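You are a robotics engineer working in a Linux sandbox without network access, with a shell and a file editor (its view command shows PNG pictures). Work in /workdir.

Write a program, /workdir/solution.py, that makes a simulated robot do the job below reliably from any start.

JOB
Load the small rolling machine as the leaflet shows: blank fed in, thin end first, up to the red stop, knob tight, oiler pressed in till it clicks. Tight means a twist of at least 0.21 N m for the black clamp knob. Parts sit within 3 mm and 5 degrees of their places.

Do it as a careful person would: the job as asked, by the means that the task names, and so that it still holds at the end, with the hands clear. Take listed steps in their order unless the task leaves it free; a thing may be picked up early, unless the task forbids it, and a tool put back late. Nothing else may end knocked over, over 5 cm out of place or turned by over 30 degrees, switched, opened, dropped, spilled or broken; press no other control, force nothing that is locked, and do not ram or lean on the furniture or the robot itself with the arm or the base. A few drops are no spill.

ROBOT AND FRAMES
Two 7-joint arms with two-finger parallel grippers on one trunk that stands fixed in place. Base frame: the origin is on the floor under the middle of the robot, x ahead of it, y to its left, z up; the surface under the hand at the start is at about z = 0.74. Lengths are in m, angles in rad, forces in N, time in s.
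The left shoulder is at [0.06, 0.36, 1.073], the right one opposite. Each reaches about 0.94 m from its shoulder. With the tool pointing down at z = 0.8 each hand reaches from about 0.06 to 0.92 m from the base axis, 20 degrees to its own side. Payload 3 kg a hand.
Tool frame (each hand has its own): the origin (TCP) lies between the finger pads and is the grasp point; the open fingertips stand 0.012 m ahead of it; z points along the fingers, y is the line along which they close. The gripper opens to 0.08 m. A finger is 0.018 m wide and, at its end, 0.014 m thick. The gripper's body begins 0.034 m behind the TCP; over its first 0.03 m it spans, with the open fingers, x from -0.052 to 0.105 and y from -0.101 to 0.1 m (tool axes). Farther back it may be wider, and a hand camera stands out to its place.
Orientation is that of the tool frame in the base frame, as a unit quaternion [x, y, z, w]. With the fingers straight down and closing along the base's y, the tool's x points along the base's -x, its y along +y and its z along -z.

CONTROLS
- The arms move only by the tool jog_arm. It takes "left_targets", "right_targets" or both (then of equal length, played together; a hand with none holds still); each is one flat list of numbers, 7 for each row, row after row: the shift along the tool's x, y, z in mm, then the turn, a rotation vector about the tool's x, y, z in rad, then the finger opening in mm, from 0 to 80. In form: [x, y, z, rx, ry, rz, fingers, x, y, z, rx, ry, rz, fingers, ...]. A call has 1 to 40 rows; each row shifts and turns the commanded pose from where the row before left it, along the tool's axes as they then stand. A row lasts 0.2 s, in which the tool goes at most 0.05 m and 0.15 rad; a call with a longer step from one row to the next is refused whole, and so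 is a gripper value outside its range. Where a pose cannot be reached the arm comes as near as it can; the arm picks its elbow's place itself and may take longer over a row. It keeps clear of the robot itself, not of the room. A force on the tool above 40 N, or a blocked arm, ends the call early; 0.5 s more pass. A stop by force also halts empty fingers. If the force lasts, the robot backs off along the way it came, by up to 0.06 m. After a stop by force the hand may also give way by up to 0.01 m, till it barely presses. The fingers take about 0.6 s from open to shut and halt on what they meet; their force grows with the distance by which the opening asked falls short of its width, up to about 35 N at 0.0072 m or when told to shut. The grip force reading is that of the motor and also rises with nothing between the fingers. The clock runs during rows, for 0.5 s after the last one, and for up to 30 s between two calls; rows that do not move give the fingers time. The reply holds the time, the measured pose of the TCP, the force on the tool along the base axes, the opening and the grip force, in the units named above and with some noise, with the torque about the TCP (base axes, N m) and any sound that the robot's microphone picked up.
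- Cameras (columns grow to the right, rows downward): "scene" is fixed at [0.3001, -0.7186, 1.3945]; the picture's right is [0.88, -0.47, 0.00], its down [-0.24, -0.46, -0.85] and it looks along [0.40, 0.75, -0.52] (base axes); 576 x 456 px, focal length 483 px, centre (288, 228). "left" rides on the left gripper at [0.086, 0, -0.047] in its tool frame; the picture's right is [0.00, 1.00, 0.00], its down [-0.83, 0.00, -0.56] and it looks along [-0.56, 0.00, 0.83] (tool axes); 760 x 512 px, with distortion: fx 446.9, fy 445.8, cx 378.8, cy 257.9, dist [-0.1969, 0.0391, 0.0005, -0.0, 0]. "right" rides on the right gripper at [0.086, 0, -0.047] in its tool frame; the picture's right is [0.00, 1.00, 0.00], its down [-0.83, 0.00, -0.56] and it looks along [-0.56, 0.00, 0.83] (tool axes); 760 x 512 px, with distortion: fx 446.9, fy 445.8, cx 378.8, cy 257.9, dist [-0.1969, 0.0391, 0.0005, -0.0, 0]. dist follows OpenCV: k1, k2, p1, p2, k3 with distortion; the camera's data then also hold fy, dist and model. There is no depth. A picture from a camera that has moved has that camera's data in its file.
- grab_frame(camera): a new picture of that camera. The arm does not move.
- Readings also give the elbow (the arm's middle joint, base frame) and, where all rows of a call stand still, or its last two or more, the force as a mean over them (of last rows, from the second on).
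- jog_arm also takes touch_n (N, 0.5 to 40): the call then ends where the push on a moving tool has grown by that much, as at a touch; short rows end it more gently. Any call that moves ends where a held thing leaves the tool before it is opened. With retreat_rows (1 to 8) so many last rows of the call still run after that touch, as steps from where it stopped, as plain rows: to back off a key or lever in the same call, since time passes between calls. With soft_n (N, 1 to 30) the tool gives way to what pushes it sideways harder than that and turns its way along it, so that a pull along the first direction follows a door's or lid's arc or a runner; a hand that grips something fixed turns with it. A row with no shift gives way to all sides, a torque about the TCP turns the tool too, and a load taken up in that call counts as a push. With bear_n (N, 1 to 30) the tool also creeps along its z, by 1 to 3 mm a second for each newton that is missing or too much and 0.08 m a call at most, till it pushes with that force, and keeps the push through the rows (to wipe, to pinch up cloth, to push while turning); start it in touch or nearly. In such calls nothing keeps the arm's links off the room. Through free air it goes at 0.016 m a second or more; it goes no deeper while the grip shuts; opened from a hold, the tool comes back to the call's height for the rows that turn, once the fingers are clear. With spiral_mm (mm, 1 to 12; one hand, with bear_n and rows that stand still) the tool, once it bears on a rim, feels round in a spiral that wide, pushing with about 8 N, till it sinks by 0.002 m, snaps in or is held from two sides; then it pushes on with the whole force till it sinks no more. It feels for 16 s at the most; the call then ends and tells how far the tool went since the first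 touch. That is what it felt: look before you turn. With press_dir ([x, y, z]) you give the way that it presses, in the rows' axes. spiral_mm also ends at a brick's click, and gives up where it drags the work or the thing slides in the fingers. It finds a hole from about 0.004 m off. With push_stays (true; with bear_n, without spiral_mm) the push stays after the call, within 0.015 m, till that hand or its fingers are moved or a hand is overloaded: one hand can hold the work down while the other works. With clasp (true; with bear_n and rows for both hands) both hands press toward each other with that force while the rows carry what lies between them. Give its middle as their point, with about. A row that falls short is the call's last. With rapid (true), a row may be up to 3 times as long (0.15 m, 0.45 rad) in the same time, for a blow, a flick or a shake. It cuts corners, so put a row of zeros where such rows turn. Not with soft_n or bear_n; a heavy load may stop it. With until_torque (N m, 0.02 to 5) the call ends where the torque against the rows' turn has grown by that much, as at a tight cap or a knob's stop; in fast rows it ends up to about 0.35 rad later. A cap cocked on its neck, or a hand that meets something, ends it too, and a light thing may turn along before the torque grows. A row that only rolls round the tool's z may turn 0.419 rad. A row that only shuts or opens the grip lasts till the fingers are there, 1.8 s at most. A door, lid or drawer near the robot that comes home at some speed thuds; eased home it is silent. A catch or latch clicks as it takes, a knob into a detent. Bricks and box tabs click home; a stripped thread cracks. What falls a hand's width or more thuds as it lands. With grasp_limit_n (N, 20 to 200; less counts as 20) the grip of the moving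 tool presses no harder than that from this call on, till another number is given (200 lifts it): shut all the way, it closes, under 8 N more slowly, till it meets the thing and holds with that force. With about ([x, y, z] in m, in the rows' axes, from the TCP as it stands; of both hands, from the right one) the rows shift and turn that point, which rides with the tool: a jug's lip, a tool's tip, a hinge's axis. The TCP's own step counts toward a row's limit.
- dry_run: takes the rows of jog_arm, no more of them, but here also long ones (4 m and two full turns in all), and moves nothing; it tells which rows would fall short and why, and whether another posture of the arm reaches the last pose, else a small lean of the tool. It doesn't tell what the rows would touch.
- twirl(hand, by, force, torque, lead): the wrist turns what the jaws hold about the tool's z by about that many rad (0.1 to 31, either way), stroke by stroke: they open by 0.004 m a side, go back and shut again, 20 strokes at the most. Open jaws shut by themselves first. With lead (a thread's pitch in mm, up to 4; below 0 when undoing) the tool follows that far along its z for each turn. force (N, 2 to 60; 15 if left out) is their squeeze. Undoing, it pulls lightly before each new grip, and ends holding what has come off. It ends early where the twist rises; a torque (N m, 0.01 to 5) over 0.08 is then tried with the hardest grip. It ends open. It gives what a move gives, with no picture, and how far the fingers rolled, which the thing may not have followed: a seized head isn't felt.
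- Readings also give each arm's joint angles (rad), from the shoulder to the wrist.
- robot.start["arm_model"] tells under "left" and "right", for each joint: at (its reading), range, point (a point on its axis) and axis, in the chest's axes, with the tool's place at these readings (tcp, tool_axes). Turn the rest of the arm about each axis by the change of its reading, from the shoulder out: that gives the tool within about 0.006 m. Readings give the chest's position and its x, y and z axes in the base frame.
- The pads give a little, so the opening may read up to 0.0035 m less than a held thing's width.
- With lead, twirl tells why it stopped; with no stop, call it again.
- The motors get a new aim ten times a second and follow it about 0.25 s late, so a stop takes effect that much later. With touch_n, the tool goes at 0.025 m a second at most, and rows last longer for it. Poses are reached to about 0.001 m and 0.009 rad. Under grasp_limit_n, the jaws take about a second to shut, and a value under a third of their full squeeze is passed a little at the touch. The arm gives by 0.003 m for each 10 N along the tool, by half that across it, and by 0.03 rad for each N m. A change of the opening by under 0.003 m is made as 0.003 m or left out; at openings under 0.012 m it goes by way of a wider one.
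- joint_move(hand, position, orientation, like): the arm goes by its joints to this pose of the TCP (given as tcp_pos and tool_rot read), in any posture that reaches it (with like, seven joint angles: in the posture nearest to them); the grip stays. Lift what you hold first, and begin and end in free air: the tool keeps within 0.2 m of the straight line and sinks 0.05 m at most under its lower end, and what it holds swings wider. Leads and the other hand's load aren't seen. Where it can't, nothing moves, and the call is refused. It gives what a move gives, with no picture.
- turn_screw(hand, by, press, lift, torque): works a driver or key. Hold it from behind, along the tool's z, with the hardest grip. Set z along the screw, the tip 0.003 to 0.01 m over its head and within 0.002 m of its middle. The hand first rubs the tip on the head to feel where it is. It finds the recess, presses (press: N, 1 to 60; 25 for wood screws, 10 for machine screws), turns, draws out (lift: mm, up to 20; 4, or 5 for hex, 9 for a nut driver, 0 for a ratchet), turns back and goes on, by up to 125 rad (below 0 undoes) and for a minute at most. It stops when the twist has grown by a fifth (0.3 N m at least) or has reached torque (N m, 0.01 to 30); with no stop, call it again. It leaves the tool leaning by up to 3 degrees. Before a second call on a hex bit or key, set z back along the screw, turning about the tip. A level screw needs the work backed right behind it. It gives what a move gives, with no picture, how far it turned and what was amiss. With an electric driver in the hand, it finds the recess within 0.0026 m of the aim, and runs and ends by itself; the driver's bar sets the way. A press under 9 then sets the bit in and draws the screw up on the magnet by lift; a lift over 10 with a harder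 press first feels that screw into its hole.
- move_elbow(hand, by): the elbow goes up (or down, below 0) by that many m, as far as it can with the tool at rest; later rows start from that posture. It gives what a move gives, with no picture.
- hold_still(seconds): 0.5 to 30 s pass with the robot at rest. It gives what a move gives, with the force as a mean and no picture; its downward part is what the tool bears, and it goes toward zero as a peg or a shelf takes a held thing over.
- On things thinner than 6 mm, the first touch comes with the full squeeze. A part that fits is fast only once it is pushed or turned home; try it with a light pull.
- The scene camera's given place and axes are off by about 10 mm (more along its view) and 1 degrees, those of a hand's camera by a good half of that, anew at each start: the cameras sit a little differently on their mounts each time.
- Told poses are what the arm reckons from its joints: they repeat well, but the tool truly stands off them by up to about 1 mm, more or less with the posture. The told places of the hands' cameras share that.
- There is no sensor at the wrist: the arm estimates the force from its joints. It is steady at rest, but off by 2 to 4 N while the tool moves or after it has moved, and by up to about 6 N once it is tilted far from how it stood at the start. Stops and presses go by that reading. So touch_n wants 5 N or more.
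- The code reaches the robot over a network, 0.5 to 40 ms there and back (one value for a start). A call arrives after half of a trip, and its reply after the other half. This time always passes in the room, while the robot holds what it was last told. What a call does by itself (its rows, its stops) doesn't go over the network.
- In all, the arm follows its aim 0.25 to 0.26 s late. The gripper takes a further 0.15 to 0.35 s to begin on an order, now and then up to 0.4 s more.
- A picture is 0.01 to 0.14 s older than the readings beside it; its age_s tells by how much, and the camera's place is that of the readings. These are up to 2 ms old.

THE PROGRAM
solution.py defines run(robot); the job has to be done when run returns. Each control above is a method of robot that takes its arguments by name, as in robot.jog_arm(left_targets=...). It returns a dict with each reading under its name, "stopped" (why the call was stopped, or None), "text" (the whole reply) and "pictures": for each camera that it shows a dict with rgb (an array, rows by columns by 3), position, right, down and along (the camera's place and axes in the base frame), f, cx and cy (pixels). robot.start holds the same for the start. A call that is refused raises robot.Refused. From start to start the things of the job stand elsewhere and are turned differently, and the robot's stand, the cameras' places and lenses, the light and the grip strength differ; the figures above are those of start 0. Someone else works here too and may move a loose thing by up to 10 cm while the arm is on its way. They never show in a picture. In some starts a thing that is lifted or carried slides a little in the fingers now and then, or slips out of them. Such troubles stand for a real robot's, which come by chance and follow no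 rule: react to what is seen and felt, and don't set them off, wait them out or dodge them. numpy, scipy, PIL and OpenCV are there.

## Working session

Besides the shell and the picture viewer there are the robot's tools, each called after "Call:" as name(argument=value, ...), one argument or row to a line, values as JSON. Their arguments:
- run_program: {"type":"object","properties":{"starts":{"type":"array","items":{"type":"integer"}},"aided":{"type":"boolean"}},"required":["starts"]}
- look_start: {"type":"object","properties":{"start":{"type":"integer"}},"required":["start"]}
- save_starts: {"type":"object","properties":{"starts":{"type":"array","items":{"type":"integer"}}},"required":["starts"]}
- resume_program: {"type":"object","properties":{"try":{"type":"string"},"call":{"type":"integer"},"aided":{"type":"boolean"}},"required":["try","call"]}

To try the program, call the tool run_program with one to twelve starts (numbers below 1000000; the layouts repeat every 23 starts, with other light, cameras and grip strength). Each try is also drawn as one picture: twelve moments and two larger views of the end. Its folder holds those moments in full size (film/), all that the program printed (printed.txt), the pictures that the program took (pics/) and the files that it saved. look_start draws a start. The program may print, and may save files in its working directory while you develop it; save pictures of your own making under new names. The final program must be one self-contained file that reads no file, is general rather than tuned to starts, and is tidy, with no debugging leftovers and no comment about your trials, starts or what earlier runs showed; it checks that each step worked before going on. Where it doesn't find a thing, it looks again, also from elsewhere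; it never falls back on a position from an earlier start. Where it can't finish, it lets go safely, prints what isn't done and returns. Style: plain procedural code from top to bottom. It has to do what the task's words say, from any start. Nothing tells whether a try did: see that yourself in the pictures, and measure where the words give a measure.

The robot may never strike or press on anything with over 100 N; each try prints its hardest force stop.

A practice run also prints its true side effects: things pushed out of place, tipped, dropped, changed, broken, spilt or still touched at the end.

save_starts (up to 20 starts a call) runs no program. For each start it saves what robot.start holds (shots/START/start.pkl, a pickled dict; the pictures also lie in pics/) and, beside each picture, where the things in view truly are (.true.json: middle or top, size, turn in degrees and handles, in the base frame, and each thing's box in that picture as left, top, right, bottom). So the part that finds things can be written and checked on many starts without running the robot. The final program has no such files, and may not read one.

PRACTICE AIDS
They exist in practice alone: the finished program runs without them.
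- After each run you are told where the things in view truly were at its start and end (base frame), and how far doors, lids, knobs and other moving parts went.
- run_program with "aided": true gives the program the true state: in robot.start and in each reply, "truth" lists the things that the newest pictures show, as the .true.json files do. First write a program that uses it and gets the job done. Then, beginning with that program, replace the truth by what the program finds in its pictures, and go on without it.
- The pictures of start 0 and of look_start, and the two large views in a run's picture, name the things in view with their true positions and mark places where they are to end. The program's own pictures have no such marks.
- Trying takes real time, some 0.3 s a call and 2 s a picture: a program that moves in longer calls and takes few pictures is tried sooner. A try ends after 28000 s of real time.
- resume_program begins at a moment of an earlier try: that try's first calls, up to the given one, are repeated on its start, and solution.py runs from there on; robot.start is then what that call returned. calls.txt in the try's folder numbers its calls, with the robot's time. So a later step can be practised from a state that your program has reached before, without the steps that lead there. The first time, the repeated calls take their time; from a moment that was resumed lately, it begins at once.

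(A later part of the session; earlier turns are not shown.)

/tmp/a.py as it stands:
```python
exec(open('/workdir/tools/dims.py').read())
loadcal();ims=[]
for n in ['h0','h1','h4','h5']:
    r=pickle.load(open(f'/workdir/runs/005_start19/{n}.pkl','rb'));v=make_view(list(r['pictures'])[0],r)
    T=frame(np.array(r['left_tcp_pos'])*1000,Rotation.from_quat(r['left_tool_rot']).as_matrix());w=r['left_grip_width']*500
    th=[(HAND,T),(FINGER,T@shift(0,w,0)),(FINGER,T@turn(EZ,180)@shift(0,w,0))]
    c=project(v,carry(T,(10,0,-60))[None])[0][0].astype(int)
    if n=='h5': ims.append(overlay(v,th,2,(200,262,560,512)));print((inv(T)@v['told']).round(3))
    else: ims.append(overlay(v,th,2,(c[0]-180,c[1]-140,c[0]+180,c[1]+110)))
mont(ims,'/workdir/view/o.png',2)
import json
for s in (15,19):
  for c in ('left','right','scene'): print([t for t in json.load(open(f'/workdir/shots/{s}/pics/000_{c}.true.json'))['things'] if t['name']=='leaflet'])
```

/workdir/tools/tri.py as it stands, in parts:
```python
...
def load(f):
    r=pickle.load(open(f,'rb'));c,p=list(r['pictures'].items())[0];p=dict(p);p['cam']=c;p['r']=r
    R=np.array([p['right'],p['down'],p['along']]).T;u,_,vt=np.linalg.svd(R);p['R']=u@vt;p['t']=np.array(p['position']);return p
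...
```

View /workdir/view/o.png

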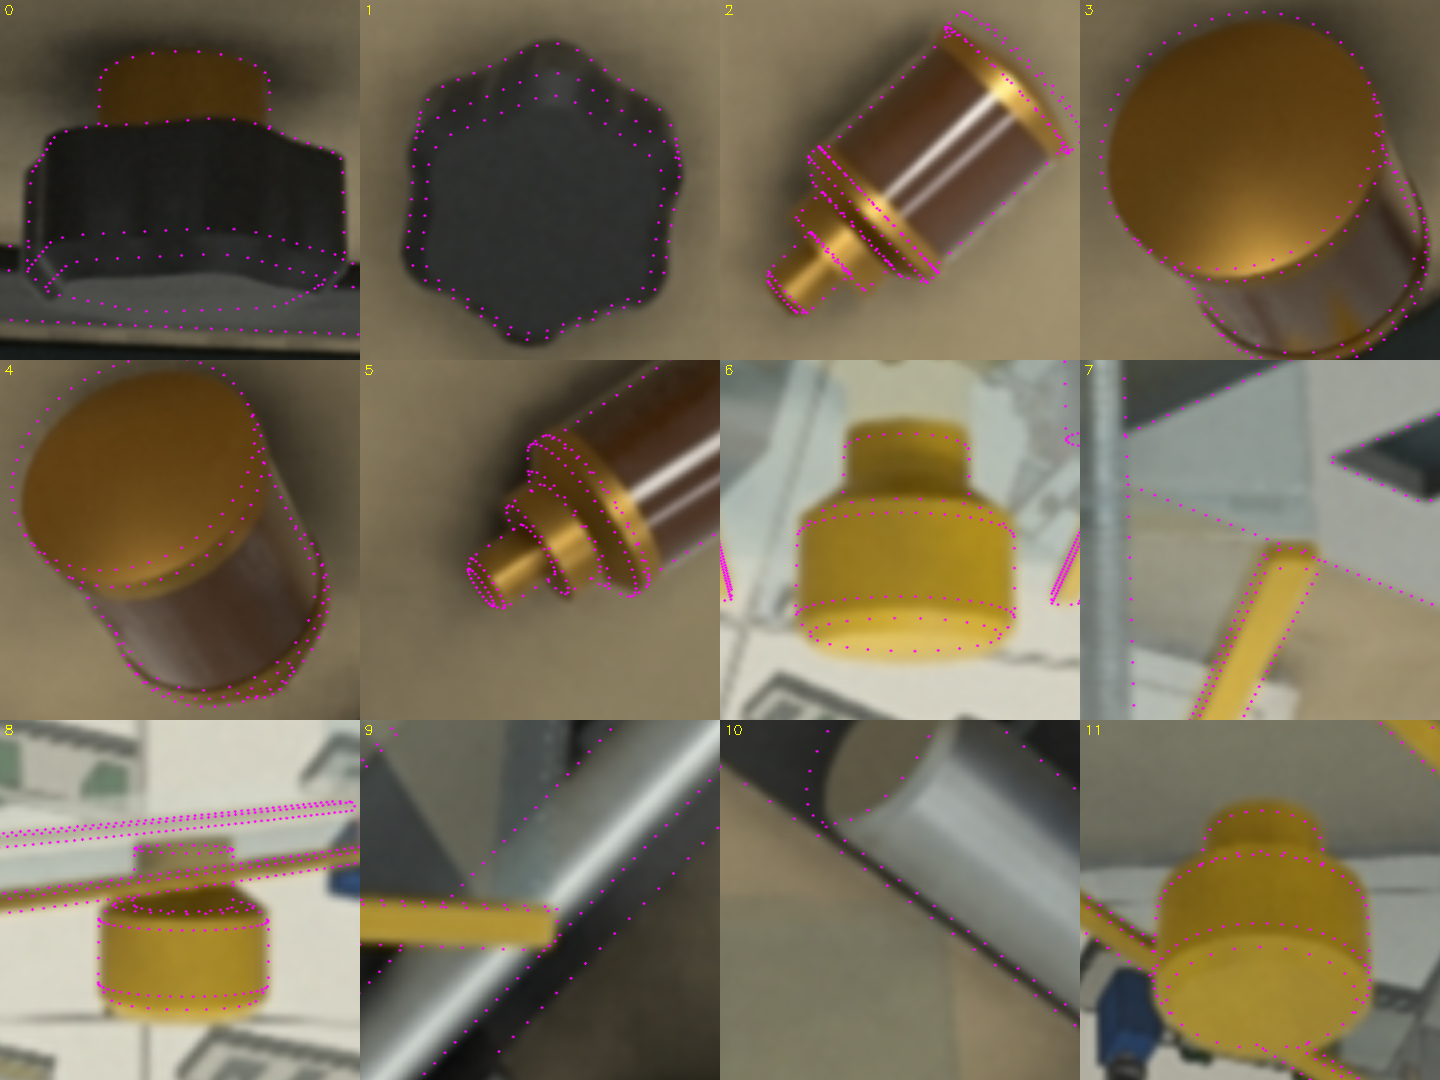

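Call:
run_program(
  starts=[4],
)

```text
start 4: the program ran to its end; ended at 132 s after 50 calls; force stops 0; side effects: none; picture: runs/006_start4/film.png
truly, at the start (base frame, m): green vee rest middle [0.615, 0.012, 0.769], turned 96.0 degrees; green vee rest middle [0.682, -0.006, 0.769], turned -17.0 degrees; red depth stop middle [0.622, 0.295, 0.796], turned -88.0 degrees; bronze guide bush middle [0.603, 0.124, 0.756], turned -5.0 degrees; short steel blank middle [0.735, -0.07, 0.766], turned -90.0 degrees; blue pusher block middle [0.608, -0.194, 0.774], turned 151.0 degrees; clear die guard middle [0.826, -0.313, 0.803], turned -70.0 degrees; black clamp knob middle [0.601, -0.108, 0.752], turned -6.0 degrees; brass drip oiler middle [0.673, 0.124, 0.752], turned -47.0 degrees
truly, at the end (base frame, m): green vee rest middle [0.615, 0.012, 0.769], turned 96.0 degrees; green vee rest middle [0.682, -0.006, 0.769], turned -17.0 degrees; red depth stop middle [0.622, 0.295, 0.796], turned -88.0 degrees; bronze guide bush middle [0.603, 0.124, 0.756], turned -5.0 degrees; short steel blank middle [0.735, -0.07, 0.766], turned -90.0 degrees; blue pusher block middle [0.608, -0.194, 0.774], turned 151.0 degrees; clear die guard middle [0.826, -0.313, 0.803], turned -70.0 degrees; black clamp knob middle [0.601, -0.108, 0.752], turned -6.0 degrees; brass drip oiler middle [0.673, 0.124, 0.752], turned -47.0 degrees
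 None []
goto right [ 0.5731 -0.1942  1.    ] err [0.4 0.5 0.3] [ 0.13  0.01 -0.05] None []
goto right [ 0.7855 -0.0975  1.    ] err [ 0.1  0.1 -0.7] [-0.14  0.4  -0.14] None []
goto right [ 0.7701 -0.0439  1.    ] err [-0.2  0.1  0. ] [ 0.23 -0.12  0.1 ] None []
goto right [ 0.667  -0.4373  1.    ] err [-0.1  0.2  0.4] [-0.01 -0.36  0.32] None []
goto right [ 0.6427 -0.1478  1.    ] err [ 1.4 -0.  -1.4] [ 0.03  0.28 -0.25] None []
goto right [ 0.7775 -0.1299  1.    ] err [ 0.5 -0.9  0.7] [ 0.07  0.12 -0.4 ] None []
goto right [0.7011 0.0416 1.    ] err [-2.4  0.8 -0.8] [-0.37 -0.15  0.59] None []
goto right [ 0.6411 -0.4495  1.    ] err [-2.3 -0.9 -1.7] [ 0.35  0.17 -0.08] None []
goto right [ 0.7918 -0.2652  1.    ] err [ 1.7 -0.8  0. ] [-0.22 -0.01 -0.52] None []
goto right [ 0.684  -0.1359  1.    ] err [-0.5  0.4  0.3] [ 0.   -0.13  0.26] None []
goto right [ 0.7186 -0.1439  1.    ] err [ 0.3 -0.5 -0.5] [0.2  0.01 0.2 ] None []
goto right [ 0.7697 -0.2509  1.    ] err [-1.8  0.2  1.1] [-0.17  0.07 -0.61] None []
goto right [ 0.5726 -0.4314  1.    ] err [ 1.9 -0.6 -0.6] [-0.18 -0.28  0.47] None []
goto right [ 0.5976 -0.426   1.    ] err [-0.4 -1.  -0.3] [ 0.17  0.17 -0.06] None []
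goto right [ 0.7652 -0.0882  1.    ] err [-0.2 -0.1 -0.8] [-0.2   0.3  -0.08] None []
goto right [ 0.6075 -0.2185  1.    ] err [ 0.3  0.9 -0.5] [ 0.15 -0.48  0.17] None []
goto right [ 0.5854 -0.1301  1.    ] err [ 0.8 -0.3 -0.7] [-0.23  0.24 -0.39] None []
goto right [ 0.6293 -0.0942  1.    ] err [-0.1 -1.3  0.8] [ 0.17 -0.22  0.09] None []
goto right [0.732 0.033 1.   ] err [-0.6  1.  -0.1] [0.18 0.08 0.07] None []
t: 128.8
left_tcp_pos: [0.4205, 0.3997, 1.119]
left_tool_rot: [-0.001, 1.0, 0.002, 0.001]
left_force: [-0.3, -0.7, -0.7]
left_torque: [-0.17, -0.13, 0.06]
left_grip_width: 0.08
left_grip_force: 0.0
left_joint angles: [0.522, -0.721, -0.524, 2.519, -0.353, 1.29, 0.216]
left_elbow: [-0.0539, 0.4729, 1.358]
right_tcp_pos: [0.7314, 0.034, 0.9999]
right_tool_rot: [0.441, 0.848, 0.012, 0.293]
right_force: [-1.2, 2.3, 0.7]
right_torque: [-0.35, -0.23, -0.07]
right_grip_width: 0.08
right_grip_force: 0.0
right_joint angles: [0.922, 0.7, -0.415, 1.415, -0.356, 0.803, 1.81]
right_elbow: [0.244, -0.172, 1.2661]
right joints allow a turn about the tool's z of: [0.698, -5.76]
chest position: [-0.0001, 0.0002, 1.0731]
chest axes: [[1.0, 0.0001, -0.0001], [-0.0001, 1.0, -0.0001], [0.0001, 0.0001, 1.0]]
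goto right [ 0.42 -0.4   1.12] err [-0.1  0.6 -0.6] [0.34 0.   0.11] None []
```

```bash
cd /workdir; sed -n 3,4p runs/006_start4/printed.txt | cut -c1-1500; python3 - <<'E'
import pickle,numpy as np
np.set_printoptions(suppress=True,precision=2,linewidth=170)
L=pickle.load(open('runs/006_start4/log.pkl','rb'))
for h,p0,R0,q0,p,R,q,(p1,R1),text,t,f,tq in L:
    sh=np.array([0.06,0.36 if h=='left' else -0.36,1.073]);z=R[:,2]
    F=p-0.207*z-sh;ax=F@z;rad=F-ax*z;u=rad/np.linalg.norm(rad)
    roll=np.degrees(np.arctan2(u@R[:,1],-u@R[:,0]))
    d=np.hypot(ax,np.linalg.norm(rad)-.088);L1,L2=.3266,.3928
    g=np.arccos(np.clip((L2**2+d*d-L1**2)/(2*L2*d),-1,1));q6=np.degrees(np.arctan2(np.linalg.norm(rad)-.088,ax)-g)-12.1
    al=[l for l in text.split('\n') if 'allow' in l and h in l]
    print(h[0],'tilt %2.0f err %.0f'%(np.degrees(np.arccos(-z[2])),np.linalg.norm(p1-p)*1000),np.degrees(q).round(),'roll %.0f q6 %.0f'%(roll,q6),al[0][-16:] if al else '',f,tq,'OUT' if 'reach' in text else '')
E
sed -i "s|T=frame(np.array(r\['left_tcp_pos'\]).*|T,w={'h0':(shift(520.7,101.3,1000.4),40),'h1':(shift(519.5,99,1000.8)@turn(EZ,90),40),'h4':(shift(519.8,59.2,1031.5)@turn(EZ,-90),10),'h5':(shift(519.8,59.2,1031.5)@turn(EZ,-90),10)}[n];T=T@turn(EY,180)|" /tmp/a.py; python3 /tmp/a.py
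```

```text
1.0023696422576904 {'stopped': None, 'text': 'right hand would fall short: row 3, 4 (row 3: joint 7 at its end (1 is at the shoulder); short by 0.002 m and 0.401 rad; another posture of the arm reaches the last pose)', 'right hand would fall short': 'row 3, 4 (row 3: joint 7 at its end (1 is at the shoulder); short by 0.002 m and 0.401 rad; another posture of the arm reaches the last pose)', 'pictures': {}}
1.1007404327392578 {'stopped': None, 'text': 'every row is in reach', 'every row is in reach': '', 'pictures': {}}
l tilt 47 err 2 [-10.  52. -10.  52.  35. 116. -46.] roll 29 q6 110  [2.967, -2.967] [0.7, 0.0, 0.6] [-0.14, 0.03, 0.17] 
l tilt 27 err 1 [   4.    9.   -5.  125.   37.   27. -107.] roll 81 q6 22  [1.745, -4.014] [0.4, -0.9, 0.3] [0.23, 0.09, 0.17] 
l tilt 39 err 1 [  9.  28.  -3.  97.  52.  43. -60.] roll 31 q6 30  [3.665, -3.142] [-0.1, -1.0, -1.1] [-0.02, -0.16, 0.09] 
l tilt 10 err 2 [ 39.  28. -13.  94.   9.  49. -15.] roll 10 q6 49 : [3.84, -2.618] [-0.3, -0.7, -0.8] [0.18, -0.13, 0.01] 
l tilt 49 err 1 [ 59.  40. -38. 102.  46.  -0.  66.] roll -104 q6 -3  [6.283, -1.222] [-0.3, -0.5, 0.0] [0.1, -0.05, -0.06] 
l tilt  8 err 1 [ 39.  41. -41.  81.  36.  69.  67.] roll -85 q6 62  [5.061, -1.047] [-1.4, -1.4, 0.3] [-0.01, -0.1, 0.1] 
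l tilt 39 err 2 [ 74.  47. -51.  86.  -5.  53.  56.] roll -54 q6 53  [4.887, -1.396] [-0.4, 0.2, 0.3] [0.07, -0.14, -0.16] 
l tilt 13 err 2 [ 43.  31. -48. 102.  21.  47.  42.] roll -54 q6 45  [4.712, -1.571] [-1.7, -0.4, 0.6] [0.05, -0.19, -0.06] 
l tilt  7 err 1 [ 53.  32. -46.  95.  17.  64.  55.] roll -65 q6 62  [4.887, -1.396] [-0.2, 0.7, -0.6] [-0.15, -0.12, -0.06] 
l tilt 40 err 1 [  2.  46. -18.  64.  45.  97. -67.] roll 47 q6 86  [2.618, -3.316] [-1.2, -0.2, 0.0] [-0.1, -0.04, 0.14] 
l tilt 44 err 1 [ 47.  24. -43. 107. -15.  87.   3.] roll 10 q6 85 : [3.84, -2.793] [2.2, 0.2, -0.4] [-0.21, 0.08, -0.05] 
l tilt 36 err 1 [ 77.  42. -45.  85.  -8.  64.  98.] roll -93 q6 64  [5.585, -0.873] [-1.9, -0.2, -1.2] [0.05, -0.29, -0.39] 
l tilt 40 err 1 [ 90.  39. -63. 107.  -8.  49. 114.] roll -109 q6 49  [5.934, -0.698] [-1.0, -1.0, -0.4] [0.0, -0.29, -0.28] 
l tilt 21 err 1 [ 58.  24. -44. 102.   8.  80.  25.] roll -32 q6 79  [4.189, -2.094] [-0.9, 0.1, -0.4] [-0.13, -0.08, -0.17] 
l tilt 41 err 1 [ 57.  32. -52.  99.   6.  99.  61.] roll -67 q6 98  [4.887, -1.745] [0.6, -1.2, -0.1] [-0.12, 0.0, -0.03] 
l tilt 11 err 2 [ 47.  53. -41.  58.  22.  83.  67.] roll -76 q6 80  [5.061, -1.047] [-0.7, 0.7, -0.8] [-0.15, -0.16, -0.15] 
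l tilt 19 err 1 [ 35.   6. -41. 123.  21.  66. -46.] roll 31 q6 63  [2.793, -3.316] [0.6, -0.7, 0.4] [-0.04, 0.0, -0.04] 
l tilt  0 err 2 [ 41.  51. -30.  57.  24.  78. -23.] roll 13 q6 74  [3.491, -2.618] [-0.5, -0.1, -0.3] [-0.01, -0.08, -0.14] 
l tilt 19 err 1 [ 75.  44. -54.  87.  18.  60.  59.] roll -69 q6 59  [5.061, -1.222] [-0.5, -1.3, -0.2] [0.33, -0.12, -0.1] 
l tilt 50 err 1 [ 26.  28. -31.  99.  58.  89. -65.] roll 31 q6 65  [2.443, -3.316] [1.9, 0.6, -0.5] [-0.06, 0.14, 0.11] 
l tilt 38 err 2 [ 54.  23. -29. 107.  62.  50.  19.] roll -55 q6 30  [4.014, -1.745] [-1.1, -0.5, -0.4] [0.12, -0.21, 0.12] 
l tilt 33 err 1 [ 60.   3. -34. 140.  32.   5. -12.] roll -14 q6 3  [3.491, -2.793] [-0.5, -2.0, -0.6] [0.21, -0.11, 0.04] 
r tilt 18 err 2 [  2.  24.  -9.  97.  25.  61. -10.] roll 5 q6 57  [2.269, -3.665] [-0.8, -0.5, 1.5] [-0.18, 0.02, 0.01] 
r tilt 14 err 1 [39. 38. -9. 73. -5. 80. 63.] roll 60 q6 81  [1.047, -5.061] [-1.7, -2.2, 2.1] [0.09, -0.21, -0.13] 
r tilt 39 err 1 [  6.  38.   2.  72.  10. 107. -39.] roll -32 q6 106  [2.967, -3.142] [-1.6, -0.6, -0.1] [-0.14, 0.01, -0.04] 
r tilt  7 err 1 [ 21.   5.  -1. 123.  -6.  56.  22.] roll 18 q6 56  [1.571, -4.014] [-1.5, 0.5, 2.6] [-0.15, -0.27, -0.01] 
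r tilt 26 err 1 [14. 45. -0. 65. 28. 69. 61.] roll 72 q6 65  [1.047, -5.061] [-0.2, -0.1, 2.6] [-0.23, -0.04, 0.14] 
r tilt 12 err 0 [ 25.  45.   2.  64. -13.  67. -24.] roll -29 q6 67  [2.618, -3.316] [0.7, -1.4, 3.0] [0.15, 0.03, -0.14] 
r tilt 35 err 0 [-13.  10.   1. 122.  50.  38. -53.] roll -20 q6 26  [2.967, -2.793] [-0.3, 1.0, 2.3] [-0.31, 0.08, 0.08] 
r tilt 10 err 2 [  8.  21.  12. 100.   3.  68. -60.] roll -58 q6 67  [3.316, -3.142] [-1.6, -0.8, 2.1] [-0.04, -0.07, -0.14] 
r tilt 19 err 1 [17. 33. -1. 87. 16. 46. 26.] roll 34 q6 44  [1.745, -4.538] [0.8, 0.7, 2.3] [-0.3, 0.07, 0.15] 
r tilt 49 err 3 [ 77.  41. -51. 104. -15.  10.  93.] roll 82 q6 10 : [1.396, -5.76] [0.1, 0.8, 1.7] [-0.29, -0.03, 0.15] 
r tilt 42 err 3 [ 48.  18. -50. 120. -37.  52.   7.] roll -17 q6 44 : [2.967, -3.84] [0.6, -2.0, 3.0] [0.32, 0.12, -0.05] 
r tilt 38 err 2 [ 55.  43. -52.  94.  -3.  38.  94.] roll 92 q6 38 : [0.873, -5.76] [-1.4, 0.7, -0.2] [-0.17, -0.15, 0.08] 
r tilt  6 err 1 [ 48.  23. -31. 103.  11.  52.  57.] roll 65 q6 51  [1.396, -4.887] [0.1, -0.6, 0.6] [-0.07, -0.1, -0.1] 
r tilt 30 err 1 [ 16.  31.  -6.  87.  36.  69. -63.] roll -43 q6 62  [3.316, -2.618] [-0.6, 0.2, 0.9] [-0.24, -0.04, 0.0] 
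r tilt 39 err 2 [ 53.  48. -50.  82.  -5.  64.  56.] roll 53 q6 63  [1.396, -4.887] [-0.3, -1.0, 0.5] [0.06, -0.11, 0.01] 
r tilt 39 err 2 [ 63. -19. -73. 153.  11.  -2. -31.] roll -21 q6 -2  [3.316, -4.189] [-0.5, 3.0, 0.9] [-0.43, -0.05, -0.11] 
r tilt 26 err 1 [ 17.  12. -19. 114. -18.  70.  64.] roll 51 q6 68  [0.873, -4.712] [-1.1, 0.0, 1.9] [-0.11, -0.14, -0.11] 
r tilt  2 err 1 [25. 46. -7. 60.  4. 77. 72.] roll 73 q6 76  [0.873, -5.061] [0.4, -2.1, 2.1] [0.06, 0.16, -0.04] 
r tilt 48 err 1 [ 30.   1. -16. 136. -91.  23.  24.] roll -42 q6 -5  [1.571, -4.014] [0.9, 1.4, 1.4] [-0.22, 0.05, 0.09] 
r tilt 30 err 1 [ 34.  28. -11.  88.   0.  94.  62.] roll 61 q6 94  [1.047, -4.887] [0.7, -0.5, 2.1] [0.11, 0.06, -0.06] 
r tilt 37 err 2 [ 27.  47.  -0.  57.  -5. 113.   2.] roll -1 q6 113 : [2.269, -3.84] [-0.6, 0.2, -0.1] [-0.15, -0.06, -0.03] 
r tilt 34 err 1 [ 53.  40. -24.  81. -20.  46. 104.] roll 93 q6 44 : [0.698, -5.76] [-1.2, 2.3, 0.7] [-0.35, -0.23, -0.07] 
[[ -0.01  -0.83  -0.56  86.6 ]
 [  1.    -0.    -0.01   1.5 ]
 [  0.    -0.56   0.83 -47.9 ]
 [  0.     0.     0.     1.  ]]
[{'name': 'leaflet', 'centre': [0.98, -0.283, 0.873], 'size': [0.42, 0.193, 0.265], 'yaw': -94.0, 'tilt': 0, 'foot_top_z': [0.74, 1.005], 'box': [-27, 296, 189, 548]}]
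[{'name': 'leaflet', 'centre': [0.98, -0.283, 0.873], 'size': [0.42, 0.193, 0.265], 'yaw': -94.0, 'tilt': 0, 'foot_top_z': [0.74, 1.005], 'box': [177, 312, 621, 549]}]
[{'name': 'leaflet', 'centre': [0.98, -0.283, 0.873], 'size': [0.42, 0.193, 0.265], 'yaw': -94.0, 'tilt': 0, 'foot_top_z': [0.74, 1.005], 'box': [395, 93, 576, 382]}]
[{'name': 'leaflet', 'centre': [1.025, -0.192, 0.873], 'size': [0.42, 0.193, 0.265], 'yaw': -85.0, 'tilt': 0, 'foot_top_z': [0.74, 1.005], 'box': [-21, 391, 224, 552]}]
[{'name': 'leaflet', 'centre': [1.025, -0.192, 0.873], 'size': [0.42, 0.193, 0.265], 'yaw': -85.0, 'tilt': 0, 'foot_top_z': [0.74, 1.005], 'box': [211, 346, 639, 552]}]
[{'name': 'leaflet', 'centre': [1.025, -0.192, 0.873], 'size': [0.42, 0.193, 0.265], 'yaw': -85.0, 'tilt': 0, 'foot_top_z': [0.74, 1.005], 'box': [326, 102, 548, 307]}]
```

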